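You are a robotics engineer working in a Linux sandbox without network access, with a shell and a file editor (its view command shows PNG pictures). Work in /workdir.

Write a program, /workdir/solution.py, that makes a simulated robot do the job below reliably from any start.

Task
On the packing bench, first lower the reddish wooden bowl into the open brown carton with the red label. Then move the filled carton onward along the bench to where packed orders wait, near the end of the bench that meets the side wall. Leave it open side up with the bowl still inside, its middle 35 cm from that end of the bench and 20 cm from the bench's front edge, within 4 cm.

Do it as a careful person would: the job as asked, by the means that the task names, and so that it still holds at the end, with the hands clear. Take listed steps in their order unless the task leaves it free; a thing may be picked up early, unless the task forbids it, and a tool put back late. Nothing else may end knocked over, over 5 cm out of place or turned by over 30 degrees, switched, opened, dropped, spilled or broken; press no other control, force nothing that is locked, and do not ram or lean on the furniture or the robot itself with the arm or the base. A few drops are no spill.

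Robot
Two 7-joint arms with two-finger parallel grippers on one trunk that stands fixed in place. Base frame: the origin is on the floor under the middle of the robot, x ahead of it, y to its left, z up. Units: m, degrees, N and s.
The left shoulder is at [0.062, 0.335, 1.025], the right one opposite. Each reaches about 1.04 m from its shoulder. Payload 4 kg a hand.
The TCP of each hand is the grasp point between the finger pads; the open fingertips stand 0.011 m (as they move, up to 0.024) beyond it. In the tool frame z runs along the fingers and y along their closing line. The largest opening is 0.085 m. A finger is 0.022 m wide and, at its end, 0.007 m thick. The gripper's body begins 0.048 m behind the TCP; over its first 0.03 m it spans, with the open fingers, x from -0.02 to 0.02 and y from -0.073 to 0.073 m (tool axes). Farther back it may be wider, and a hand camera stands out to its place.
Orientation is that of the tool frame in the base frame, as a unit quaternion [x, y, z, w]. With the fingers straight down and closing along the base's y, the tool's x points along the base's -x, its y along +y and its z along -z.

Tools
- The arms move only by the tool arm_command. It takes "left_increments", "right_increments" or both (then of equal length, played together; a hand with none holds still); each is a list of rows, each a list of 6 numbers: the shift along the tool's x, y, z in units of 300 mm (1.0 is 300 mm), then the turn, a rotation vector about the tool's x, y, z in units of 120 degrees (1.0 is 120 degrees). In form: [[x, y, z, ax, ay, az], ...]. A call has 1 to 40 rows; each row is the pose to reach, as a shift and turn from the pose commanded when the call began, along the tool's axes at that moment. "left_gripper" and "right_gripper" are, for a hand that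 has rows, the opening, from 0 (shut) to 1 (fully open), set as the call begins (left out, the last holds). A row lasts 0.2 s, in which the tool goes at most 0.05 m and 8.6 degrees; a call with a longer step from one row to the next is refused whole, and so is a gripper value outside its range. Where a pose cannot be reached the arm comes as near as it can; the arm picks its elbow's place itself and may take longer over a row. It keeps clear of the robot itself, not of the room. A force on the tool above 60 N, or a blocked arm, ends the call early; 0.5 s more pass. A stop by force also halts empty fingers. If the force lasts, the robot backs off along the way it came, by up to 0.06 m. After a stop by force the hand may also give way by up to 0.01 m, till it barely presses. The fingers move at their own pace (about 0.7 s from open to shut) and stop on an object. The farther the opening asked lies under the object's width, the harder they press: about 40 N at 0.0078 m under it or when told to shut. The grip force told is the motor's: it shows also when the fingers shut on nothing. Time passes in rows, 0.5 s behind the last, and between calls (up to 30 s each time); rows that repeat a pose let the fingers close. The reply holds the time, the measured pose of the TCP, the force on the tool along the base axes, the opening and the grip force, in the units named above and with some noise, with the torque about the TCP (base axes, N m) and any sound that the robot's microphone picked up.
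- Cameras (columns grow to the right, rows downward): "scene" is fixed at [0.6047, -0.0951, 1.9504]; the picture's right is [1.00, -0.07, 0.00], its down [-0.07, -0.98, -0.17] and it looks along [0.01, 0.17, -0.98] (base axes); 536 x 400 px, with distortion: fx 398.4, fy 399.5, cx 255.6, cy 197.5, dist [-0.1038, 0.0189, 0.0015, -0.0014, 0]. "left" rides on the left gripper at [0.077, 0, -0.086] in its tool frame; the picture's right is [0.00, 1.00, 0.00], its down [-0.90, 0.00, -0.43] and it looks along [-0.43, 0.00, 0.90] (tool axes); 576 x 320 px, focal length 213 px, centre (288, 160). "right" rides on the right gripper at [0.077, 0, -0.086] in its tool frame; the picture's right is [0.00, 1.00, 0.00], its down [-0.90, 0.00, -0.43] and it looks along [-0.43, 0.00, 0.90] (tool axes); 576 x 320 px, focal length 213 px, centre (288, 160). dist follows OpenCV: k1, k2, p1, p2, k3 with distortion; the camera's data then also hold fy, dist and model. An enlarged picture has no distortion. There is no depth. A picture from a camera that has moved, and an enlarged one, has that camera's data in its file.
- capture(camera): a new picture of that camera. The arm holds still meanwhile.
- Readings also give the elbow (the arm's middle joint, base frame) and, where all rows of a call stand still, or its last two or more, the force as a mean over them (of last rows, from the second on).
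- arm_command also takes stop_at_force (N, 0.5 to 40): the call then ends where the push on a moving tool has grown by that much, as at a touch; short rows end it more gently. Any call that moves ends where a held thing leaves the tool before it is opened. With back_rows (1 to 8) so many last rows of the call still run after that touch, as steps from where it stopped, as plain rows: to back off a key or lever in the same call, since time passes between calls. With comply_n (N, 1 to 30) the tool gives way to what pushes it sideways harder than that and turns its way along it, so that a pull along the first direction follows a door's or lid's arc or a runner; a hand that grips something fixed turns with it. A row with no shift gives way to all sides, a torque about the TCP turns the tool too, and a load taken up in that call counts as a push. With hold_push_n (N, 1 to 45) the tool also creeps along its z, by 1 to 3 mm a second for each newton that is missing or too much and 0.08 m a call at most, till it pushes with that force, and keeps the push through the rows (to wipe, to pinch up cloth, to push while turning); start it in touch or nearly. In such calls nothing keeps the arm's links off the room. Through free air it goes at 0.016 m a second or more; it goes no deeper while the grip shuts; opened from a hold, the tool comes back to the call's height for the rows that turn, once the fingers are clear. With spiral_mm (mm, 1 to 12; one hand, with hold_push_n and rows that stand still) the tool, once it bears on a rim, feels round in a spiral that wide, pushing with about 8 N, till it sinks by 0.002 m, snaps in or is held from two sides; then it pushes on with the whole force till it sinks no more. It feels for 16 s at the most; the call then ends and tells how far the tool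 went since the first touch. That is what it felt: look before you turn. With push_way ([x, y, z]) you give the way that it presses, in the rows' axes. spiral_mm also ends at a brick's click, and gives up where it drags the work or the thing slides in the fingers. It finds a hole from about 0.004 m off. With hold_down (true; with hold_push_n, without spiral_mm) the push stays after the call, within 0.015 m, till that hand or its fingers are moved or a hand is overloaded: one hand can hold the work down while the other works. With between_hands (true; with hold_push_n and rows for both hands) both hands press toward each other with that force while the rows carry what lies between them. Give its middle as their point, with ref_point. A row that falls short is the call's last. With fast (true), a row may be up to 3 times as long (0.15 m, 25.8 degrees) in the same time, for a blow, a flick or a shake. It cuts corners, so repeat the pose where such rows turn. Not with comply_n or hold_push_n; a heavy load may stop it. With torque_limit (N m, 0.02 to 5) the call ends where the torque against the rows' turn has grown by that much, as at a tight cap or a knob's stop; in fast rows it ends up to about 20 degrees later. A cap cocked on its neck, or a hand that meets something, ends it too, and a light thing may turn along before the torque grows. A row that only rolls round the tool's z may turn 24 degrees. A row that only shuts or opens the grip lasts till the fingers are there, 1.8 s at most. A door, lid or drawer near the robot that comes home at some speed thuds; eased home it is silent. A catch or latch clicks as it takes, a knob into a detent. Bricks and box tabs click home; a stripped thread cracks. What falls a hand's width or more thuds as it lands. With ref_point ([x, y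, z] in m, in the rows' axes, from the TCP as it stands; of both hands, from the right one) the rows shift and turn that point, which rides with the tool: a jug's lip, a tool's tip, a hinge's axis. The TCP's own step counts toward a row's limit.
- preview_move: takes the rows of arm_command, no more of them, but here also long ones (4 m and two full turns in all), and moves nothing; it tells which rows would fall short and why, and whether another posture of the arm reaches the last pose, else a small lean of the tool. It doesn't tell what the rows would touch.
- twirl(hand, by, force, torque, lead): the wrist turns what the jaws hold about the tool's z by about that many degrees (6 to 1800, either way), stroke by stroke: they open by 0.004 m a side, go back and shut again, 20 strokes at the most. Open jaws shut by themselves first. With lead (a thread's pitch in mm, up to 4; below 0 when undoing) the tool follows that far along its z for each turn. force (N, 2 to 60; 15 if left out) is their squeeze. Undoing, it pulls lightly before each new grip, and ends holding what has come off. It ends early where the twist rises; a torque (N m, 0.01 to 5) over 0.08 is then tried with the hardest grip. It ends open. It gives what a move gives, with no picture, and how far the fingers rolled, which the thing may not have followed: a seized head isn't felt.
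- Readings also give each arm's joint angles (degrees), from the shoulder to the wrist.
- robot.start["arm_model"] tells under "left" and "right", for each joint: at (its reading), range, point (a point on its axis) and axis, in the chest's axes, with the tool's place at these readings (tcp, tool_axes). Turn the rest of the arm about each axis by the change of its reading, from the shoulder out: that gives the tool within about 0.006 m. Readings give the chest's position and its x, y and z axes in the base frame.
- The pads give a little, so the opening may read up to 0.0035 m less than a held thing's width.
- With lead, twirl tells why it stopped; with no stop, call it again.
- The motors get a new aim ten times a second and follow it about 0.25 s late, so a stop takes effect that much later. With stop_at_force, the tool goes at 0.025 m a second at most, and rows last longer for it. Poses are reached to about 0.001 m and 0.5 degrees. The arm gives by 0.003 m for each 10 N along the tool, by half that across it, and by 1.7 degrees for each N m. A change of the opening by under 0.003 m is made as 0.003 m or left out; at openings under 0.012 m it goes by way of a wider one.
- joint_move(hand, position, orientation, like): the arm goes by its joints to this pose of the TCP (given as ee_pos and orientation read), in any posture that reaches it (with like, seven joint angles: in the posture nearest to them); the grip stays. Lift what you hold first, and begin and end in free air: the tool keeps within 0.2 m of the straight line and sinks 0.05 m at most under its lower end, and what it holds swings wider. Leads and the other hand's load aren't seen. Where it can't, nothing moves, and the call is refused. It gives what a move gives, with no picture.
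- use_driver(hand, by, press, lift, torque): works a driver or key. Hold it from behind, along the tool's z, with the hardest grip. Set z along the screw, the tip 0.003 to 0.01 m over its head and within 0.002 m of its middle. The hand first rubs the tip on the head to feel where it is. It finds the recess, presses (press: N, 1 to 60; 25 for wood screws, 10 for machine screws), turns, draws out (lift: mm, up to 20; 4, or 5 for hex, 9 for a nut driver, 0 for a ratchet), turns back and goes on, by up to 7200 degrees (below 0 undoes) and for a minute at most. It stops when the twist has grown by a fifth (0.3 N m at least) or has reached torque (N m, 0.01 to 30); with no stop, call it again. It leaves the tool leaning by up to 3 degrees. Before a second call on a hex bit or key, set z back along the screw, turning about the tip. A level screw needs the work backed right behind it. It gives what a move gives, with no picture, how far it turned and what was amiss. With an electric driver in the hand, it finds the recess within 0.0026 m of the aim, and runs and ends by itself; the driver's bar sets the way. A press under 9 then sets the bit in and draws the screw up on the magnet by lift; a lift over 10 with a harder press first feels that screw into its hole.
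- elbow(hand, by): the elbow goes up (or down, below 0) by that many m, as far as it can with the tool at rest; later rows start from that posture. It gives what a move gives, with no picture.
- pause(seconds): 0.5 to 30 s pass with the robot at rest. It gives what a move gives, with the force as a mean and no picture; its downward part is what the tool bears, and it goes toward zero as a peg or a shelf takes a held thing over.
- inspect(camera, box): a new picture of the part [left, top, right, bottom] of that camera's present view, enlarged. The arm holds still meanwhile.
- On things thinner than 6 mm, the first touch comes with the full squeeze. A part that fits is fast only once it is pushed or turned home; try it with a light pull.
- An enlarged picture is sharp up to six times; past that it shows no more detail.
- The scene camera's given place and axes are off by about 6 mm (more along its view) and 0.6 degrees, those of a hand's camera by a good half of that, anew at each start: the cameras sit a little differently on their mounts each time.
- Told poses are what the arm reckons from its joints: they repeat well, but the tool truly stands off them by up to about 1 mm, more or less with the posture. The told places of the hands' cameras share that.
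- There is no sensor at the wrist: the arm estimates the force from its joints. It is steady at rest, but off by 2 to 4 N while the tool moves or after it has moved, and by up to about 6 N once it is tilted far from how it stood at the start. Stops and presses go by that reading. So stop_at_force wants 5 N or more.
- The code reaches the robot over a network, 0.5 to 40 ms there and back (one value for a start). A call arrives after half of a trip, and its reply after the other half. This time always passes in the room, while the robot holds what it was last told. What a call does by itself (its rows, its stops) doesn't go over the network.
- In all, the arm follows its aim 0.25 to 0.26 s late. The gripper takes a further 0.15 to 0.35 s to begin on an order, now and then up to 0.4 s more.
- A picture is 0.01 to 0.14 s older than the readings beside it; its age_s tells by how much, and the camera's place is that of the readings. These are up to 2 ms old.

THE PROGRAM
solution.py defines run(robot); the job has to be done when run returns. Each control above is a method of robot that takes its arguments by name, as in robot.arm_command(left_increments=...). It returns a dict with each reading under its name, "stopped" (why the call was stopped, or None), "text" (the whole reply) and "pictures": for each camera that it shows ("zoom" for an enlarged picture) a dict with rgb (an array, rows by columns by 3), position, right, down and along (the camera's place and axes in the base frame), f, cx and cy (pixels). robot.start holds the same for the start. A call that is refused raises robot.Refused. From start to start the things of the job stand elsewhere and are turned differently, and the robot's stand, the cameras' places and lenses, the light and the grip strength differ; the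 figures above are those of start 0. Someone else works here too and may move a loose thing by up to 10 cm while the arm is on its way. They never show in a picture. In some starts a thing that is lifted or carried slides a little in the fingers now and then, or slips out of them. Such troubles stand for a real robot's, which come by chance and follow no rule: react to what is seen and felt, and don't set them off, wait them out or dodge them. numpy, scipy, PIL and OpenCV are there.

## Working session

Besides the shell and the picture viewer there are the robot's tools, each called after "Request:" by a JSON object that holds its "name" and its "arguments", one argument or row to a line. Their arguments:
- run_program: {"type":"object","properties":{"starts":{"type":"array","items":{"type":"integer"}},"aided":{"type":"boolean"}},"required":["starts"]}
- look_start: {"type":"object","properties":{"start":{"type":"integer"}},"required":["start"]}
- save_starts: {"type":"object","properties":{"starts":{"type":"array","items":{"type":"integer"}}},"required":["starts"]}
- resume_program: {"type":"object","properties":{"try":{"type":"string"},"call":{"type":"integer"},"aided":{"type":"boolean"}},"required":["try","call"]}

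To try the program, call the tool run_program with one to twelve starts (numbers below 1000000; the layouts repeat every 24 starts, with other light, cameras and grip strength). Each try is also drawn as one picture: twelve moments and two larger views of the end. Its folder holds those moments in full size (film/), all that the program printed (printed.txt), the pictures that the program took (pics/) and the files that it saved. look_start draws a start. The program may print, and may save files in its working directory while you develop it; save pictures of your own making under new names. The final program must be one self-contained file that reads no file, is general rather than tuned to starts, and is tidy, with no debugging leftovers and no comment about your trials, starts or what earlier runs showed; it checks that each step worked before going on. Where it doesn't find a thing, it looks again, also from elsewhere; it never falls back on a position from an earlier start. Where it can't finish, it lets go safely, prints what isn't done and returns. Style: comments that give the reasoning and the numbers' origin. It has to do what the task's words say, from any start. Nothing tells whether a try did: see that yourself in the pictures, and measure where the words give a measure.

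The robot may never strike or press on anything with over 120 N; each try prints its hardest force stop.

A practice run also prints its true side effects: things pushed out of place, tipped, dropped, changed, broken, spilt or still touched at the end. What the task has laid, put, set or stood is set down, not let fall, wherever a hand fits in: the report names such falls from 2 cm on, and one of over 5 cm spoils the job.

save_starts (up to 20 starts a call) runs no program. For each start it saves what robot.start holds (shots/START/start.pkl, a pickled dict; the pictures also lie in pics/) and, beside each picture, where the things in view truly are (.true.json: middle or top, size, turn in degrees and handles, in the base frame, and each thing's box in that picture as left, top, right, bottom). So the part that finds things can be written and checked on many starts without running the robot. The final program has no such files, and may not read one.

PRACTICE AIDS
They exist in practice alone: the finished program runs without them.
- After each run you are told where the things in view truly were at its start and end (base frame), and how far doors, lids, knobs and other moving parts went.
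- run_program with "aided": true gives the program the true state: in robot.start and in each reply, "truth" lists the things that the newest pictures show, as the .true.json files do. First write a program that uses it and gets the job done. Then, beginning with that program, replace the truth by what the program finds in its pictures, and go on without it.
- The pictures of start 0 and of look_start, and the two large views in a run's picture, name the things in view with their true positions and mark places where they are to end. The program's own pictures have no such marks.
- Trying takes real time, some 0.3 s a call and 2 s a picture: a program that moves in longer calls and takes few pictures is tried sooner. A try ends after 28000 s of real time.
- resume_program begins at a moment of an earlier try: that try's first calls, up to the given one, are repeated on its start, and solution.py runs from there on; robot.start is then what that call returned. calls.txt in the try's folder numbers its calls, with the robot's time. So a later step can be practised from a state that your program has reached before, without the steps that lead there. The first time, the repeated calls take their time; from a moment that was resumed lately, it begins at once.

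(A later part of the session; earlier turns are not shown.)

```bash
cd /workdir && for n in 19 7; do echo "#### $n"; cut -c1-250 runs/013_start$n/log.txt | sed 's/  */ /g; s/err \[[^]]*\] True/ok/; s/\[[-0-9.]*, [-0-9.]*, [-0-9.]*, [-0-9.]*, [-0-9.]*, [-0-9.]*, [-0-9.]*\]//' | awk '!(/truth/ && $0==p){print} /truth/{p=$0}' | grep -v "truth scene\|truth right" | head -72; done
```

```text
#### 19
9.3 right [ 0.4 -0.33 1.17 0. 0. 20. ] ok  [1.0, 0.1, -0.4] 0.0853
19.3 left [ 0.4 0.33 1.17 0. 0. 20. ] ok  [0.6, 0.8, 0.4] 0.0853
25.1 right [ 0.757 -0.068 1.08 60. -21. 32. ] ok  [-0.4, -0.2, 0.7] 0.0454
26.4 right [ 0.757 -0.068 0.982 60. -21. 32. ] ok  [-0.6, 0.5, -0.7] 0.0454
29.8 right [ 0.792 -0.049 0.927 60. -21. 32. ] ok  [-0.9, -1.2, 1.9] 0.0454
33.5 right [ 0.792 -0.049 1.067 60. -21. 32. ] ok  [-0.9, 0.8, -1.6] 0.0083
34.7 right [ 0.839 -0.065 1.067 60. -21. 32. ] ok  [-1.0, 1.8, -1.2] 0.0083
41.4 right [ 0.895 -0.05 0.923 60. -21. 32. ] ok  [-2.3, -0.7, 5.2] 0.0086
45.9 right [ 0.839 -0.065 1.067 60. -21. 32. ] ok  [0.7, 0.0, -0.4] 0.0245
46.6 left [ 0.4 0.33 1.17 0. 0. 20. ] ok  [0.0, 0.6, 0.3] 0.0853
50.1 right [ 0.4 -0.33 1.17 0. 0. 20. ] ok  [0.6, 0.0, 1.2] 0.0245
==== staged
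55.0 right [ 0.67 -0.27 1.15 0. 0. 17. ] ok  [-0.6, 1.3, 1.3] 0.0245
58.2 right [ 0.6 -0.29 1.17 -20. 0. 12. ] ok  [1.5, 1.1, 0.3] 0.0245
61.5 right [ 0.4 -0.33 1.17 0. 0. 20. ] ok  [-0.8, 1.2, -0.6] 0.0245
68.5 left [ 0.728 0.237 1.15 -7.94 0. 25. ] ok  [-2.3, 0.5, -1.0] 0.0853
 truth left {'bowl': ([0.96, -0.078, 0.904], -23.0, 0), 'carton': ([0.826, 0.236, 0.935], 62.0, 0)}
71.9 left [ 0.697 0.036 1.15 -24.756 0. 25. ] ok  [2.3, 0.2, -0.1] 0.0853
75.4 left [ 0.856 -0.058 1.08 -60. 21. 56. ] ok  [-2.1, 0.1, 1.3] 0.0454
77.3 left [ 0.856 -0.058 0.96 -60. 21. 56. ] ok  [-0.8, 0.6, 0.6] 0.0454
80.8 left [ 0.895 -0.105 0.923 -60. 21. 56. ] ok  [-2.4, -0.8, 0.6] 0.0454
84.6 left [ 0.871 -0.096 1.063 -60. 21. 56. ] ok  [-0.3, -0.3, -0.3] 0.0101
86.1 left [ 0.775 -0.105 1.063 -60. 21. 56. ] ok  [-1.0, 0.1, 1.5] 0.0101
92.6 left [ 0.775 -0.105 0.919 -60. 21. 56. ] ok  [-2.8, -1.3, 5.5] 0.0101
96.6 left [ 0.775 -0.105 1.063 -60. 21. 56. ] ok  [-0.2, 0.4, 0.2] 0.0241
100.3 left [ 0.728 0.251 1.15 -6.718 0. 25. ] ok  [-0.2, -1.3, 0.7] 0.0853
 truth left {'bowl': ([0.838, -0.077, 0.904], -21.0, 0), 'carton': ([0.826, 0.236, 0.935], 62.0, 0)}
104.0 left [ 0.682 0.005 1.15 -27.597 0. 25. ] ok  [-0.4, 0.9, 0.0] 0.0853
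107.6 left [ 0.744 -0.102 1.08 -50. 21. 32. ] ok  [-1.2, 0.4, -0.2] 0.0454
109.0 left [ 0.744 -0.102 0.982 -50. 21. 32. ] ok  [-0.6, 0.8, 0.0] 0.0454
 truth left {'bowl': ([0.835, -0.073, 0.904], -21.0, 0), 'carton': ([0.826, 0.236, 0.935], 62.0, 0)}
112.3 left [ 0.78 -0.118 0.927 -50. 21. 32. ] ok  [-1.6, -0.3, 3.1] 0.0454
 truth left {'bowl': ([0.786, 0.0, 0.904], -22.0, 0), 'carton': ([0.826, 0.236, 0.935], 62.0, 0)}
>> The fingers did not get the wall; looking again.
117.3 left [ 0.74 -0.103 0.982 -50. 21. 32. ] ok  [0.6, -0.6, 0.0] 0.0454
120.4 left [ 0.727 0.252 1.15 -6.68 0. 25. ] ok  [-0.4, 1.4, 1.1] 0.0853
123.8 left [ 0.682 0.005 1.15 -27.572 0. 25. ] ok  [-0.5, 0.5, 0.6] 0.0853
125.0 left [ 0.698 0.044 1.15 -24.183 0. 25. ] ok  [-0.5, 0.4, -0.3] 0.0853
127.7 left [ 0.699 -0.041 1.08 -40. 21. 32. ] ok  [-0.1, 0.7, 0.3] 0.0454
129.2 left [ 0.699 -0.041 0.982 -40. 21. 32. ] ok  [-0.3, 0.6, 0.4] 0.0454
 truth left {'bowl': ([0.786, 0.0, 0.904], -22.0, 0), 'carton': ([0.826, 0.236, 0.935], 62.0, 0)}
132.7 left [ 0.738 -0.052 0.927 -40. 21. 32. ] ok  [-0.9, 1.0, 1.3] 0.0454
136.2 left [ 0.738 -0.052 1.067 -40. 21. 32. ] ok  [-1.5, 0.4, -1.6] 0.0094
139.1 left [ 0.826 0.202 1.101 -12. 0. 32. ] ok  [-0.6, 0.7, 0.5] 0.0094
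 truth left {'bowl': ([0.843, 0.255, 1.053], 2.0, 22), 'carton': ([0.826, 0.236, 0.935], 62.0, 0)}
145.6 left [ 0.826 0.202 0.961 -12. 0. 32. ] ok  [-0.5, 0.3, 4.8] 0.0094
150.0 left [ 0.826 0.202 1.101 -12. 0. 32. ] ok  [-1.0, 0.3, -1.6] 0.0241
151.8 left [ 0.728 0.251 1.15 -6.718 0. 25. ] ok  [0.7, -0.3, 0.9] 0.0853
 truth left {'bowl': ([0.842, 0.247, 0.908], 5.0, 0), 'carton': ([0.826, 0.236, 0.935], 62.0, 0)}
154.1 left [ 0.743 0.274 1.15 -4.673 0. 25. ] ok  [0.8, -1.0, -0.6] 0.0853
156.8 left [ 0.807 0.399 1.08 -29. 0. 42. ] ok  [-1.8, 0.1, 1.6] 0.0454
158.5 left [ 0.807 0.399 1.036 -29. 0. 42. ] ok  [-1.8, -0.9, 0.6] 0.0454
162.8 left [ 0.847 0.372 0.984 -29. 0. 42. ] ok  [-0.1, 0.3, 1.0] 0.0454
171.8 left [ 0.796 -0.072 0.984 -29. 0. 42. ] ok  [-1.1, -0.4, 0.0] 0.004
175.5 left [ 0.755 -0.049 1.036 -28.992 0.085 41.977] ok  [-0.9, 0.2, 1.4] 0.0446
177.2 left [ 0.622 -0.09 1.15 -36.732 0. 25. ] ok  [0.2, -0.3, 0.2] 0.085
 truth left {'bowl': ([0.79, -0.194, 0.908], 5.0, 0), 'carton': ([0.774, -0.205, 0.935], 61.0, 0)}
179.0 left [ 0.622 -0.09 1.15 -36.732 0. 25. ] ok  [-1.5, 0.7, 1.0] 0.085
>> Done: the bowl is in the carton, which stands 0.4 cm from its place.
182.3 left [ 0.4 0.33 1.17 0. 0. 20. ] ok  [1.0, -1.8, 1.1] 0.085
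183.1 right [ 0.4 -0.33 1.17 0. 0. 20. ] ok  [-1.3, 0.7, 1.9] 0.0245
#### 7
==== staged
10.4 right [ 0.67 -0.27 1.15 0. 0. 17. ] ok  [-1.3, -0.6, 0.0] 0.0853
13.0 right [ 0.6 -0.29 1.17 -20. 0. 12. ] ok  [-0.5, 0.2, -0.1] 0.0853
16.1 right [ 0.4 -0.33 1.17 0. 0. 20. ] ok  [0.0, -0.6, -1.1] 0.0853
27.3 left [ 0.614 0.274 1.15 -5.815 0. 25. ] ok  [-2.3, -0.3, 0.9] 0.0853
 truth left {'bowl': ([0.857, -0.037, 0.904], -127.0, 0), 'carton': ([0.717, 0.274, 0.935], 90.0, 0)}
31.1 left [ 0.694 0.029 1.15 -25.365 0. 25. ] ok  [-0.9, -0.9, 0.8] 0.0853
34.8 left [ 0.738 -0.03 1.08 -70. 21. 20. ] ok  [-1.6, -1.1, 0.1] 0.0452
36.1 left [ 0.756 -0.039 0.989 -70. 21. 20. ] ok  [-1.2, -2.3, 1.6] 0.0452
 truth left {'bowl': ([0.857, -0.037, 0.904], -127.0, 0), 'carton': ([0.717, 0.274, 0.935], 90.0, 0)}
39.5 left [ 0.788 -0.055 0.928 -70. 21. 20. ] ok  [-0.9, -1.6, 0.3] 0.0452
43.1 left [ 0.744 -0.032 1.068 -70. 21. 20. ] ok  [-1.4, -0.2, -0.4] 0.0071
46.9 left [ 0.612 0.238 1.092 -6. 7. 20. ] ok  [-0.8, -1.3, -0.7] 0.0071
 truth left {'bowl': ([0.625, 0.298, 1.049], -60.0, 16), 'carton': ([0.717, 0.274, 0.935], 90.0, 0)}
49.9 left [ 0.612 0.238 0.952 -6. 7. 20. ] err [ 0.002 -0. 0.107] False stopped in row 6 (left hand): the force on the tool changed by as much  [-1.0, -1.5, 2.8] 0.0076
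>> Something is in the bowl's way; lifting it again.
51.0 left [ 0.612 0.238 1.092 -6. 7. 20. ] ok  [-0.1, -0.5, -1.2] 0.0071
52.5 left [ 0.611 0.237 1.093 -12. 7. 8. ] ok  [-1.3, 0.2, -0.4] 0.0071
 truth left {'bowl': ([0.617, 0.298, 1.051], -63.0, 19), 'carton': ([0.717, 0.274, 0.935], 90.0, 0)}
55.5 left [ 0.611 0.237 0.953 -12. 7. 8. ] err [ 0.001 -0.001 0.104] False stopped in row 6 (left hand): the force on the tool changed by as much  [0.7, 0.0, 2.9] 0.0076
>> Something is in the bowl's way; lifting it again.
56.6 left [ 0.611 0.237 1.093 -12. 7. 8. ] ok  [0.0, -0.5, -1.0] 0.0071
60.7 left [ 0.668 -0.015 1.068 -70. 21. 20. ] ok  [-0.7, -0.3, -1.8] 0.0071
67.0 left [ 0.668 -0.015 0.924 -70. 21. 20. ] ok  [-1.2, -1.7, 3.2] 0.0071
71.0 left [ 0.668 -0.015 1.068 -70. 21. 20. ] ok  [0.0, -1.5, 0.0] 0.0244
74.1 left [ 0.521 0.286 1.15 -5.423 0. 25. ] ok  [-0.9, -1.7, 1.2] 0.0853
 truth left {'bowl': ([0.735, 0.004, 0.904], -124.0, 0), 'carton': ([0.717, 0.274, 0.935], 90.0, 0)}
77.1 left [ 0.611 0.285 1.15 -4.675 0. 25. ] ok  [-0.4, -1.8, 2.6] 0.0853
80.0 left [ 0.644 0.05 1.15 -25.624 0. 25. ] ok  [0.0, -0.4, 1.0] 0.0853
83.4 left [ 0.643 -0.033 1.08 -50. 21. 20. ] ok  [-0.8, -2.5, -0.1] 0.0452
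84.7 left [ 0.643 -0.033 0.989 -50. 21. 20. ] ok  [-1.1, -1.5, 1.8] 0.0452
 truth left {'bowl': ([0.75, -0.011, 0.904], -125.0, 0), 'carton': ([0.717, 0.274, 0.935], 90.0, 0)}
88.4 left [ 0.682 -0.042 0.928 -50. 21. 20. ] ok  [-1.0, -1.2, -0.4] 0.0452
 truth left {'bowl': ([0.803, -0.063, 0.904], -125.0, 0), 'carton': ([0.717, 0.274, 0.935], 90.0, 0)}
>> The fingers did not get the wall; looking again.
91.1 left [ 0.649 -0.039 0.989 -50. 21. 20. ] ok  [-0.1, -1.6, -0.5] 0.0452
94.1 left [ 0.611 0.285 1.15 -4.675 0. 25. ] ok  [0.3, -1.0, 1.0] 0.0853
97.3 left [ 0.647 0.046 1.15 -25.819 0. 25. ] ok  [-1.0, -0.7, 0.6] 0.0853
98.3 left [ 0.682 0.004 1.15 -27.645 0. 25. ] ok  [-0.9, -1.0, -0.7] 0.0853
102.1 left [ 0.701 -0.078 1.08 -60. 21. 20. ] ok  [-0.2, -1.7, 0.1] 0.0452
103.5 left [ 0.705 -0.082 0.989 -60. 21. 20. ] ok  [-1.4, -2.0, 1.0] 0.0452
 truth left {'bowl': ([0.803, -0.063, 0.904], -125.0, 0), 'carton': ([0.717, 0.274, 0.935], 90.0, 0)}
106.8 left [ 0.739 -0.093 0.928 -60. 21. 20. ] ok  [-0.5, -0.3, -0.1] 0.0452
110.5 left [ 0.712 -0.074 1.068 -60. 21. 20. ] ok  [0.5, -1.7, -0.3] 0.0084
114.1 left [ 0.703 0.238 1.092 -6. 7. 20. ] ok  [-0.7, -0.5, -0.1] 0.008
 truth left {'bowl': ([0.722, 0.297, 1.047], -78.0, 18), 'carton': ([0.717, 0.274, 0.935], 90.0, 0)}
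load changed [0.003 0.005 0.003] 10.554340293370606
116.5 left [ 0.686 0.237 1.095 -24. 7. 8. ] ok  [0.0, -1.0, 0.2] 0.008
 truth left {'bowl': ([0.714, 0.292, 1.046], -92.0, 16), 'carton': ([0.717, 0.274, 0.935], 90.0, 0)}
123.1 left [ 0.686 0.237 0.955 -24. 7. 8. ] ok  [-2.0, -1.9, 3.9] 0.0084
127.5 left [ 0.686 0.237 1.095 -24. 7. 8. ] ok  [-0.3, -0.1, -0.5] 0.0244
129.5 left [ 0.611 0.285 1.15 -4.675 0. 25. ] ok  [-1.2, -0.8, -0.2] 0.0853
 truth left {'bowl': ([0.712, 0.287, 0.908], -93.0, 0), 'carton': ([0.717, 0.274, 0.935], 90.0, 0)}
131.1 left [ 0.611 0.301 1.15 -3.046 0. 25. ] ok  [0.2, -1.8, -0.1] 0.0853
132.7 left [ 0.629 0.404 1.08 0. 0. 30. ] ok  [-1.6, -2.2, -0.1] 0.0452
133.6 left [ 0.629 0.404 1.043 0. 0. 30. ] ok  [-1.9, -1.1, 0.3] 0.0452
137.8 left [ 0.664 0.403 0.982 0. 0. 30. ] ok  [-1.0, -1.6, -0.1] 0.0452
146.6 left [ 0.722 -0.075 0.982 0. 0. 30. ] ok  [-0.2, -0.2, 3.9] 0.0041
149.2 left [ 0.687 -0.075 1.042 -0.081 0.14 29.656] ok  [-0.9, -2.0, 0.0] 0.0448
150.9 left [ 0.621 -0.091 1.15 -36.864 0. 25. ] ok  [1.1, -2.1, -0.5] 0.0848
 truth left {'bowl': ([0.767, -0.191, 0.908], -93.0, 0), 'carton': ([0.772, -0.204, 0.935], 90.0, 0)}
152.6 left [ 0.621 -0.091 1.15 -36.864 0. 25. ] ok  [0.8, -1.3, 1.2] 0.0848
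>> Done: the bowl is in the carton, which stands 0.2 cm from its place.
156.7 left [ 0.4 0.33 1.17 0. 0. 20. ] ok  [0.0, -1.6, 0.3] 0.0848
157.4 right [ 0.4 -0.33 1.17 0. 0. 20. ] ok  [-0.1, 0.3, -1.7] 0.0853
```

```bash
cd /workdir && cmp solution.py dev/final.py && wc solution.py && sed -n 1,420p solution.py
```

```text
  991  6214 48010 solution.py
"""Lower the wooden bowl into the carton, then move the carton to where packed orders wait.

The right hand's camera finds the bench's corner at the side wall, from which the carton's
place is measured. The bowl and the carton are both wider than the jaws open, so the left
hand pinches each by its wall: it sets the bowl on the carton's floor, and then slides the
carton, whose weight stays on the bench. The cameras and the fingers check every step, and a
step that fails is begun again from a new look.

A place is (x, y, yaw) on the bench. A pose is (x, y, z, heading, tilt, lean) of the TCP:
with the angles at 0 the fingers point down and the camera is on their +x side; heading turns
the hand about the vertical, tilt swings the fingers along their closing line and lean swings
them toward the camera's side. Units are m, degrees and N, in the base frame.
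"""
from collections import namedtuple

import cv2
import numpy as np
from scipy.optimize import least_squares
from scipy.spatial.transform import Rotation

# Measured sizes of the bench, the carton and the bowl.
BENCH_Z = 0.88
BENCH_SIZE = np.array([0.60, 1.36])
CARTON_HALF = np.array([0.13, 0.10])
CARTON_TOP = BENCH_Z + 0.11
CARD = 0.004                        # thickness of the carton's walls and floor
BOWL_RADIUS, BOWL_RIM = 0.074, 0.045
BOWL_PROFILE = [(0.033, 0.0), (0.058, 0.014), (0.066, 0.024), (0.075, 0.046)]  # radius, height
BOWL_WALL = (0.068, 0.037)          # radius and height of the middle of its straight upper wall
BOWL_FLARE = 21.0                   # slope of that wall from the vertical

# The task: 20 cm from the front edge, 35 cm from the end. Of its 4 cm of tolerance, 2.5 cm
# are left for the errors of the two cameras that measure the corner and the carton.
GOAL = np.array([0.20, 0.35])
GOAL_TOLERANCE = 0.015

# The robot, from its description and its arm model.
SHOULDER = {"left": np.array([0.06, 0.33, 1.025]), "right": np.array([0.06, -0.33, 1.025])}
UPPER_ARM, FOREARM, HAND_LENGTH = 0.421, 0.314, 0.31
REACH = 0.724                       # shoulder to wrist, with the elbow still 20 degrees bent
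EASY_REACH = 0.70                   # for poses in free air, where nothing calls for more
HAND_CAMERA = np.array([0.077, 0.0, -0.086])
FULLY_OPEN = 0.085
SHIFT_UNIT, TURN_UNIT = 0.3, 120.0

# Openings. The walls are 4 and 7 mm thick, so under 2 mm nothing is held.
EMPTY = 0.002
ROUND_WALL = 0.045                  # 19 mm to spare on each side, three times the cameras' error
RELEASED = 0.024                    # frees the bowl and keeps the knuckles off the carton

# Lengths of a row of 0.2 s, of at most 0.05 m: gentler with a load, and gentler still near contact.
FREE_STEP, CARRY_STEP, SLIDE_STEP, TOUCH_STEP = 0.035, 0.025, 0.015, 0.01
TOUCH_FORCE = 8.0                   # twice the error of the force reading in motion

STRAY = 0.14                        # a loose thing may be moved by 10 cm; this much is searched
SAME_PLACE = 0.02                   # two views of a thing at rest differ by less than this
ATTEMPTS = 8


class Unfinished(Exception):
    """The job cannot go on; the text says why."""


# ---------------------------------------------------------------------------- geometry

def turn_z(angle):
    c, s = np.cos(np.radians(angle)), np.sin(np.radians(angle))
    return np.array([[c, -s, 0], [s, c, 0], [0, 0, 1.0]])


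def wrap(angle, period=360.0):
    return (angle + period / 2) % period - period / 2


def apart(a, b):
    """Distance between two places or poses, seen from above."""
    return np.linalg.norm(a[:2] - b[:2])


def beside(place, offset):
    """The place that lies at this offset in another's axes."""
    return place + turn_z(place[2]) @ [*offset, 0]


def local(points, place):
    """Points in a place's axes; the heights stay."""
    return (points - [*place[:2], 0]) @ turn_z(place[2])


def axes(poses):
    """The tool's axes as columns."""
    turn = Rotation.from_euler("ZXY", poses[..., 3:] * [1, 1, -1], degrees=True)
    return turn.as_matrix() * [1, -1, -1]


def placed(points, poses):
    """Points given in the tool's axes, in the base frame."""
    return points @ np.swapaxes(axes(poses), -1, -2) + poses[..., None, :3]


def shifted(pose, shift):
    return pose + np.r_[shift, 0, 0, 0]


def backed(grip):
    """Drawn back along the fingers, till their tips are some 4 cm clear of what they gripped."""
    return shifted(grip, -0.07 * axes(grip)[:, 2])


def carried(pose, old, new):
    """The pose that is to a thing at its new place what this one is to it at the old."""
    turn = wrap(new[2] - old[2], 180)
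    lever = turn_z(turn)[:2, :2] @ (pose[:2] - old[:2])
    return np.r_[new[:2] + lever, pose[2], pose[3] + turn, pose[4:]]


def bearing(point, hand):
    dx, dy = point[:2] - SHOULDER[hand][:2]
    return np.degrees(np.arctan2(dy, dx))


def facing(pose, hand):
    """The same pose with its heading counted from the arm's direction, as the wrist rolls."""
    ahead = bearing(pose, hand)
    return np.r_[pose[:3], ahead + wrap(pose[3] - ahead), pose[4:]]


def wrist(poses, hand):
    return poses[..., :3] - HAND_LENGTH * axes(poses)[..., 2] - SHOULDER[hand]


def pulled_in(poses, hand):
    """The poses drawn toward the shoulder at their height, until they are easy to reach.

    That also keeps the raised hand in front of the wall cabinets over the bench's back half.
    """
    w = wrist(poses, hand)
    out = np.linalg.norm(w[..., :2], axis=-1)
    excess = np.maximum(out - np.sqrt(np.maximum(EASY_REACH ** 2 - w[..., 2] ** 2, 0)), 0)
    poses = poses.copy()
    poses[..., :2] -= w[..., :2] * (excess / out)[..., None]
    return poses


def ring(radius, z, count):
    angles = np.arange(count) * 2 * np.pi / count
    return np.column_stack([radius * np.cos(angles), radius * np.sin(angles), np.full(count, z)])


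def bar(start, end, half):
    """Points about 1 cm apart on the edges of a box of these half sizes, swept along a line."""
    signs = np.array([[i, j, k] for i in (-1, 1) for j in (-1, 1) for k in (-1, 1)])
    count = int(np.linalg.norm(np.subtract(end, start)) / 0.012) + 2
    return (np.linspace(start, end, count)[:, None] + np.unique(signs * half, axis=0)).reshape(-1, 3)


def fingertip(opening):
    """How far the tips stand beyond the TCP: they swing on links of 57 mm as the jaws open."""
    return np.sqrt(0.057 ** 2 - (opening / 2 - 0.005) ** 2) - 0.032


def hand_points(opening):
    """The hand's outline in the tool's axes, from its description and its shape in the pictures."""
    tip, half = fingertip(opening), opening / 2
    parts = [bar((0, -0.045, -0.085), (0, 0.045, -0.085), (0.02, 0, 0)),            # palm
             bar((-0.052, -0.02, -0.101), (-0.052, 0.02, -0.101), (0, 0, 0.019)),   # its back
             bar((0.068, 0, -0.092), (0.101, 0, -0.092), (0, 0.013, 0.01))]         # camera
    parts += [ring(0.043, z, 16) for z in np.linspace(-0.10, -0.18, 5)]             # wrist
    for s in (-1, 1):
        pad, joint = s * (half + 0.005), (0, s * (half + 0.031), tip - 0.048)
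        knuckle = (0, s * (0.063 + 0.2 * opening), -0.066 - 0.2 * opening)
        parts += [bar((0, pad, tip), (0, pad, tip - 0.037), (0.011, 0.005, 0)),
                  bar(joint, knuckle, (0.015, 0, 0.005))]
    return np.vstack(parts)


def finger_parts(opening):
    """Convex parts that cover the fingers where the hand's own camera sees them."""
    tip, half = fingertip(opening), opening / 2
    parts = [bar((0, -0.045, -0.06), (0, 0.045, -0.06), (0.02, 0, 0.008))]
    for s in (-1, 1):
        pad, joint = s * (half + 0.007), (0, s * (half + 0.017), tip - 0.05)
        parts += [bar((0, pad, tip), (0, pad, tip - 0.04), (0.011, 0.008, 0)),
                  np.vstack([bar(joint, joint, (0.019, 0.017, 0.008)),
                             bar((0, s * 0.006, -0.07), (0, s * 0.07, -0.072), (0.018, 0, 0.005))])]
    return parts


HAND_NARROW, HAND_WIDE = hand_points(RELEASED), hand_points(ROUND_WALL)
BOWL_POINTS = np.vstack([ring(radius, z - BOWL_RIM, 32) for radius, z in BOWL_PROFILE])


def rim_centre(bowl):
    return np.r_[bowl[:2], BENCH_Z + BOWL_RIM]


class Load:
    """The bowl in a hand: its rim's centre and axes and its outline, all in the tool's axes."""

    def __init__(self, pose, centre, frame=np.eye(3)):
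        self.centre, self.frame = (centre - pose[:3]) @ axes(pose), axes(pose).T @ frame
        self.points = self.centre + BOWL_POINTS @ self.frame.T

    def slant(self, pose):
        """The bowl's angle from upright, with the hand at this pose."""
        return np.degrees(np.arccos(min(axes(pose)[2] @ self.frame[:, 2], 1)))

    def at_height(self, pose, z):
        """The pose raised or lowered till the bowl's lowest point is at z."""
        return shifted(pose, [0, 0, z - placed(self.points, pose)[:, 2].min()])

    def over_carton(self, pose, hand):
        """The pose raised till the bowl passes 3 cm over the carton's walls."""
        return pulled_in(self.at_height(pose, CARTON_TOP + 0.03), hand)


def wall_gap(points, carton):
    """The least distance from these points to the carton's walls."""
    q = local(points, carton)
    d = np.abs(q[..., :2]) - (CARTON_HALF - CARD / 2)
    sideways = np.linalg.norm(np.maximum(d, 0), axis=-1) + np.minimum(d.max(-1), 0)
    return np.hypot(sideways, np.maximum(q[..., 2] - CARTON_TOP, 0)).min() - CARD / 2


def is_packed(bowl, carton):
    """Whether the bowl lies within the walls, give or take the cameras' error."""
    return (np.abs(local(bowl, carton)[:2]) < CARTON_HALF - BOWL_RADIUS + SAME_PLACE).all()


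# ---------------------------------------------------------------------------- seeing

class View:
    """A picture that is read at points in space, with a mask for what hides the bench."""

    def __init__(self, picture):
        self.picture = picture
        # Steps in log colour do not depend on the light's strength or cast. The channels are
        # brightness, redness and yellowness. Bench and cardboard have a ln(R/G) of about 0.55
        # times their ln(G/B); with that taken off, the bowl is about 0.1 redder than either.
        smooth = cv2.GaussianBlur(picture["rgb"].astype(np.float32), (0, 0), 0.6)
        r, g, b = np.moveaxis(np.log(smooth + 6), -1, 0)
        self.colour = np.dstack([g, (r - g) - 0.55 * (g - b), g - b])
        self.free = np.ones(g.shape, np.uint8)

    def project(self, points):
        """Pixels by OpenCV's lens model; far outside for points behind or beside the lens."""
        camera = self.picture
        d = points - camera["position"]
        depth = d @ camera["along"]
        u, v = (d @ camera[axis] / np.maximum(depth, 1e-3) for axis in ("right", "down"))
        k1, k2, p1, p2, k3 = camera.get("dist", np.zeros(5))
        widest = 1.5 if k1 else 5.0     # past the picture's corners, where the model folds back
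        r2 = np.minimum(u * u + v * v, widest)
        gain = 1 + r2 * (k1 + r2 * (k2 + r2 * k3))
        x = camera["f"] * (u * gain + 2 * p1 * u * v + p2 * (r2 + 2 * u * u))
        y = camera.get("fy", camera["f"]) * (v * gain + 2 * p2 * u * v + p1 * (r2 + 2 * v * v))
        pixels = np.stack([x + camera["cx"], y + camera["cy"]], -1) - 0.5
        return np.where(((depth > 0.01) & (r2 < widest))[..., None], pixels, -1000.0)

    def hide(self, points, margin):
        """Leave out what lies behind these points, and a margin of pixels around them."""
        pixels = self.project(points)
        hull = cv2.convexHull(np.round(pixels[pixels[:, 0] > -1000]).astype(np.int32))
        cv2.fillConvexPoly(self.free, hull, 0)
        cv2.polylines(self.free, [hull], True, 0, 2 * margin)

    def pixel_size(self, z):
        return (self.picture["position"][2] - z) / self.picture["f"]

    def sample(self, points, blur=0.0):
        """The colours at an array of points, smoothed over blur (m), and whether each is in sight."""
        sigma = max(blur / self.pixel_size(points[..., 2].mean()), 0.3)
        colour = cv2.GaussianBlur(self.colour, (0, 0), sigma)
        pixels = self.project(points).astype(np.float32)
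        values = cv2.remap(colour, pixels, None, cv2.INTER_LINEAR, borderMode=cv2.BORDER_REPLICATE)
        return values, cv2.remap(self.free, pixels, None, cv2.INTER_NEAREST).astype(np.float32)


def grid(centre, z, half, grain, yaw=0.0):
    """A level square of points, along the axes of that yaw."""
    steps = np.arange(-int(half / grain), int(half / grain) + 1) * grain
    turn = turn_z(yaw)
    return np.r_[centre[:2], z] + steps[:, None, None] * turn[:, 0] + steps[:, None] * turn[:, 1]


def ahead(image, axis, cells):
    """For each cell, the value that many cells farther along the axis."""
    return np.roll(image, -round(cells), axis)


def ramp(value, full):
    return np.clip(value / full, 0, 1)


# found is the length of outline that shows along each axis, share its part of the length in sight.
Match = namedtuple("Match", "score place found share")


def match_outline(view, sides, evidence, guess, radius, trials, grain, probe):
    """The Match near a guess where a level outline of straight sides fits the picture best.

    A side is (axis across it, outward sign, offset, from, to). Each trial is a yaw and a
    height. evidence rates from 0 to 1 the colours on a side and a probe's length to either
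    side of it.
    """
    half = radius + np.abs([side[2:] for side in sides]).max() + probe + 2 * grain
    matches = []
    for yaw, z in trials:
        points = grid(guess, z, half, grain, yaw)
        values, free = view.sample(points, 0.4 * grain)
        found, shown = np.zeros((2, 2) + free.shape, np.float32)
        for axis, sign, offset, start, end in sides:
            out = sign * probe / grain
            seen = free * ahead(free, axis, out) * ahead(free, axis, -out)
            proof = seen * evidence(ahead(values, axis, -out), values, ahead(values, axis, out))
            cells = int((end - start) / grain) | 1
            for total, layer in ((found, proof), (shown, seen)):
                sums = cv2.boxFilter(layer, -1, (1, cells) if axis else (cells, 1), normalize=False)
                sums = ahead(sums, 1 - axis, (start + end) / 2 / grain)
                total[axis] += grain * ahead(sums, axis, offset / grain)
        # Outline that is in sight but not there counts against a place; along a direction that
        # the picture leaves open, the slight pull toward the guess decides.
        off = np.linalg.norm(points[..., :2] - guess[:2], axis=-1)
        score = np.where(off <= radius, found.sum(0) - 0.4 * shown.sum(0) - 0.1 * off, -np.inf)
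        i, j = np.unravel_index(np.argmax(score), score.shape)
        share = found[:, i, j].sum() / max(shown[:, i, j].sum(), grain)
        matches.append(Match(score[i, j], np.r_[points[i, j, :2], yaw], found[:, i, j].copy(), share))
    return max(matches, key=lambda match: match.score)


def bench_edge(inside, on, outside):
    """Yellow wood (over 0.2; grey is near 0) beside something half as bright or much greyer."""
    fall = inside - outside
    return ramp(inside[..., 2] - 0.16, 0.06) * np.maximum(ramp(fall[..., 0], 0.8), ramp(fall[..., 2], 0.12))


def carton_rim(inside, on, outside):
    """A cardboard line, 12 % brighter than the wall within and brighter or redder than its outside."""
    inner, outer = on - inside, on - outside
    cardboard = ramp(on[..., 2] - 0.14, 0.06) * ramp(inside[..., 2] - 0.12, 0.06)
    stands_out = np.maximum(outer[..., 0], 0) / 0.15 + outer[..., 1] / 0.05
    return cardboard * (ramp(inner[..., 0], 0.12) + ramp(stands_out, 1)) / 2


def find_corner(view, guess, radius):
    """The bench's front corner at the side wall, with x into the bench and y along it, or None."""
    sides = [(0, -1, 0, 0, 0.5), (1, -1, 0, 0, 0.3)]
    trials = [(yaw, BENCH_Z) for yaw in np.linspace(-15, 15, 21)]
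    rough = match_outline(view, sides, bench_edge, guess, radius, trials, 0.005, 0.005).place
    trials = [(rough[2] + yaw, BENCH_Z) for yaw in np.linspace(-1.5, 1.5, 11)]
    best = match_outline(view, sides, bench_edge, rough, 0.012, trials, 0.0015, 0.0015)
    return best.place if best.share > 0.5 and best.found.min() > 0.06 else None


def find_carton(view, guess, radius):
    """The carton's place, from the lit top edges of its walls, or None."""
    sides = [(axis, sign, sign * (CARTON_HALF[axis] - CARD / 2), -CARTON_HALF[1 - axis], CARTON_HALF[1 - axis])
             for axis in (0, 1) for sign in (-1, 1)]
    trials = [(yaw, CARTON_TOP) for yaw in range(0, 180, 3)]
    rough = match_outline(view, sides, carton_rim, guess, radius, trials, 0.004, 0.008).place
    probe = max(CARD, 2.5 * view.pixel_size(CARTON_TOP))
    # A camera may sit 1 cm off along its view. From close by that changes the rim's size in the
    # picture by several pixels, just as another height would; so there the height is fitted too.
    close = view.picture["position"][2] < CARTON_TOP + 0.5
    errors = (0, -0.003, 0.003, -0.006, 0.006, -0.01, 0.01) if close else (0,)

    def refined(near):
        trials = [(near[2] + yaw, CARTON_TOP + error) for error in errors for yaw in range(-3, 4)]
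        return match_outline(view, sides, carton_rim, near, SAME_PLACE, trials, probe / 3, probe)

    # The coarse search can take a shadow's edge for a rim, so the guess gets a close look too.
    agreed = apart(rough, guess) < SAME_PLACE / 2 and abs(wrap(rough[2] - guess[2], 180)) < 3
    best = max(map(refined, [rough] if agreed else [rough, guess]), key=lambda match: match.score)
    return best.place if best.share > 0.55 and best.found.sum() > 0.15 else None


def fit_rim(view, centre, frame, spans, freedom):
    """Fit the bowl's rim to where redness ends, searching each of the spans around it in turn.

    freedom is how far the centre (3 lengths) and the axes (2 angles in radians) are likely to be
    from those given. Returns the centre and the axes, or None if no such rim shows.
    """
    spokes = ring(1.0, 0.0, 90)
    eye = view.picture["position"]

    def rim(change):
        return centre + frame @ change[:3], frame @ Rotation.from_rotvec([*change[3:], 0]).as_matrix()

    def misses(change, rays):
        middle, turned = rim(change)
        depths = (middle - eye) @ turned[:, 2] / (rays @ turned[:, 2])
        return np.linalg.norm(eye + depths[:, None] * rays - middle, axis=1) - BOWL_RADIUS

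    def misfit(change, rays):
        # Cauchy's loss at 1.5 mm, about a pixel, lets stray edges count for little.
        off = misses(change, rays) / 0.0015
        return np.r_[np.sign(off) * np.sqrt(np.log1p(off ** 2)), 2.5 * change / freedom]

    change = np.zeros(5)
    for span in spans:
        middle, turned = rim(change)
        radii = BOWL_RADIUS + np.arange(-span - 0.003, span + 0.003, 0.0005)
        points = middle + radii[:, None] * (spokes @ turned.T)[:, None]
        values, free = view.sample(points)
        red = cv2.blur(values[..., 1], (5, 1))
        fall = (red[:, :-12] - red[:, 12:]) * free[:, :-12] * free[:, 12:]      # over 6 mm
        peaks = cv2.blur(fall, (5, 1)).argmax(1)
        edged = np.flatnonzero(fall[np.arange(len(spokes)), peaks] > 0.04)
        if len(edged) < len(spokes) / 4:
            return None
        rays = points[edged, peaks[edged] + 6] - eye
        change = least_squares(misfit, change, args=(rays,)).x
    on_rim = (np.abs(misses(change, rays)) < 0.003).sum()
    in_sight = free[:, len(radii) // 2].sum()
    return rim(change) if on_rim > max(len(spokes) / 4, 0.5 * in_sight) else None


def find_bowl(view, guess, radius):
    """The place of the bowl, on the bench or in the carton: a red disc of its size. Or None."""
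    grain = 0.004
```

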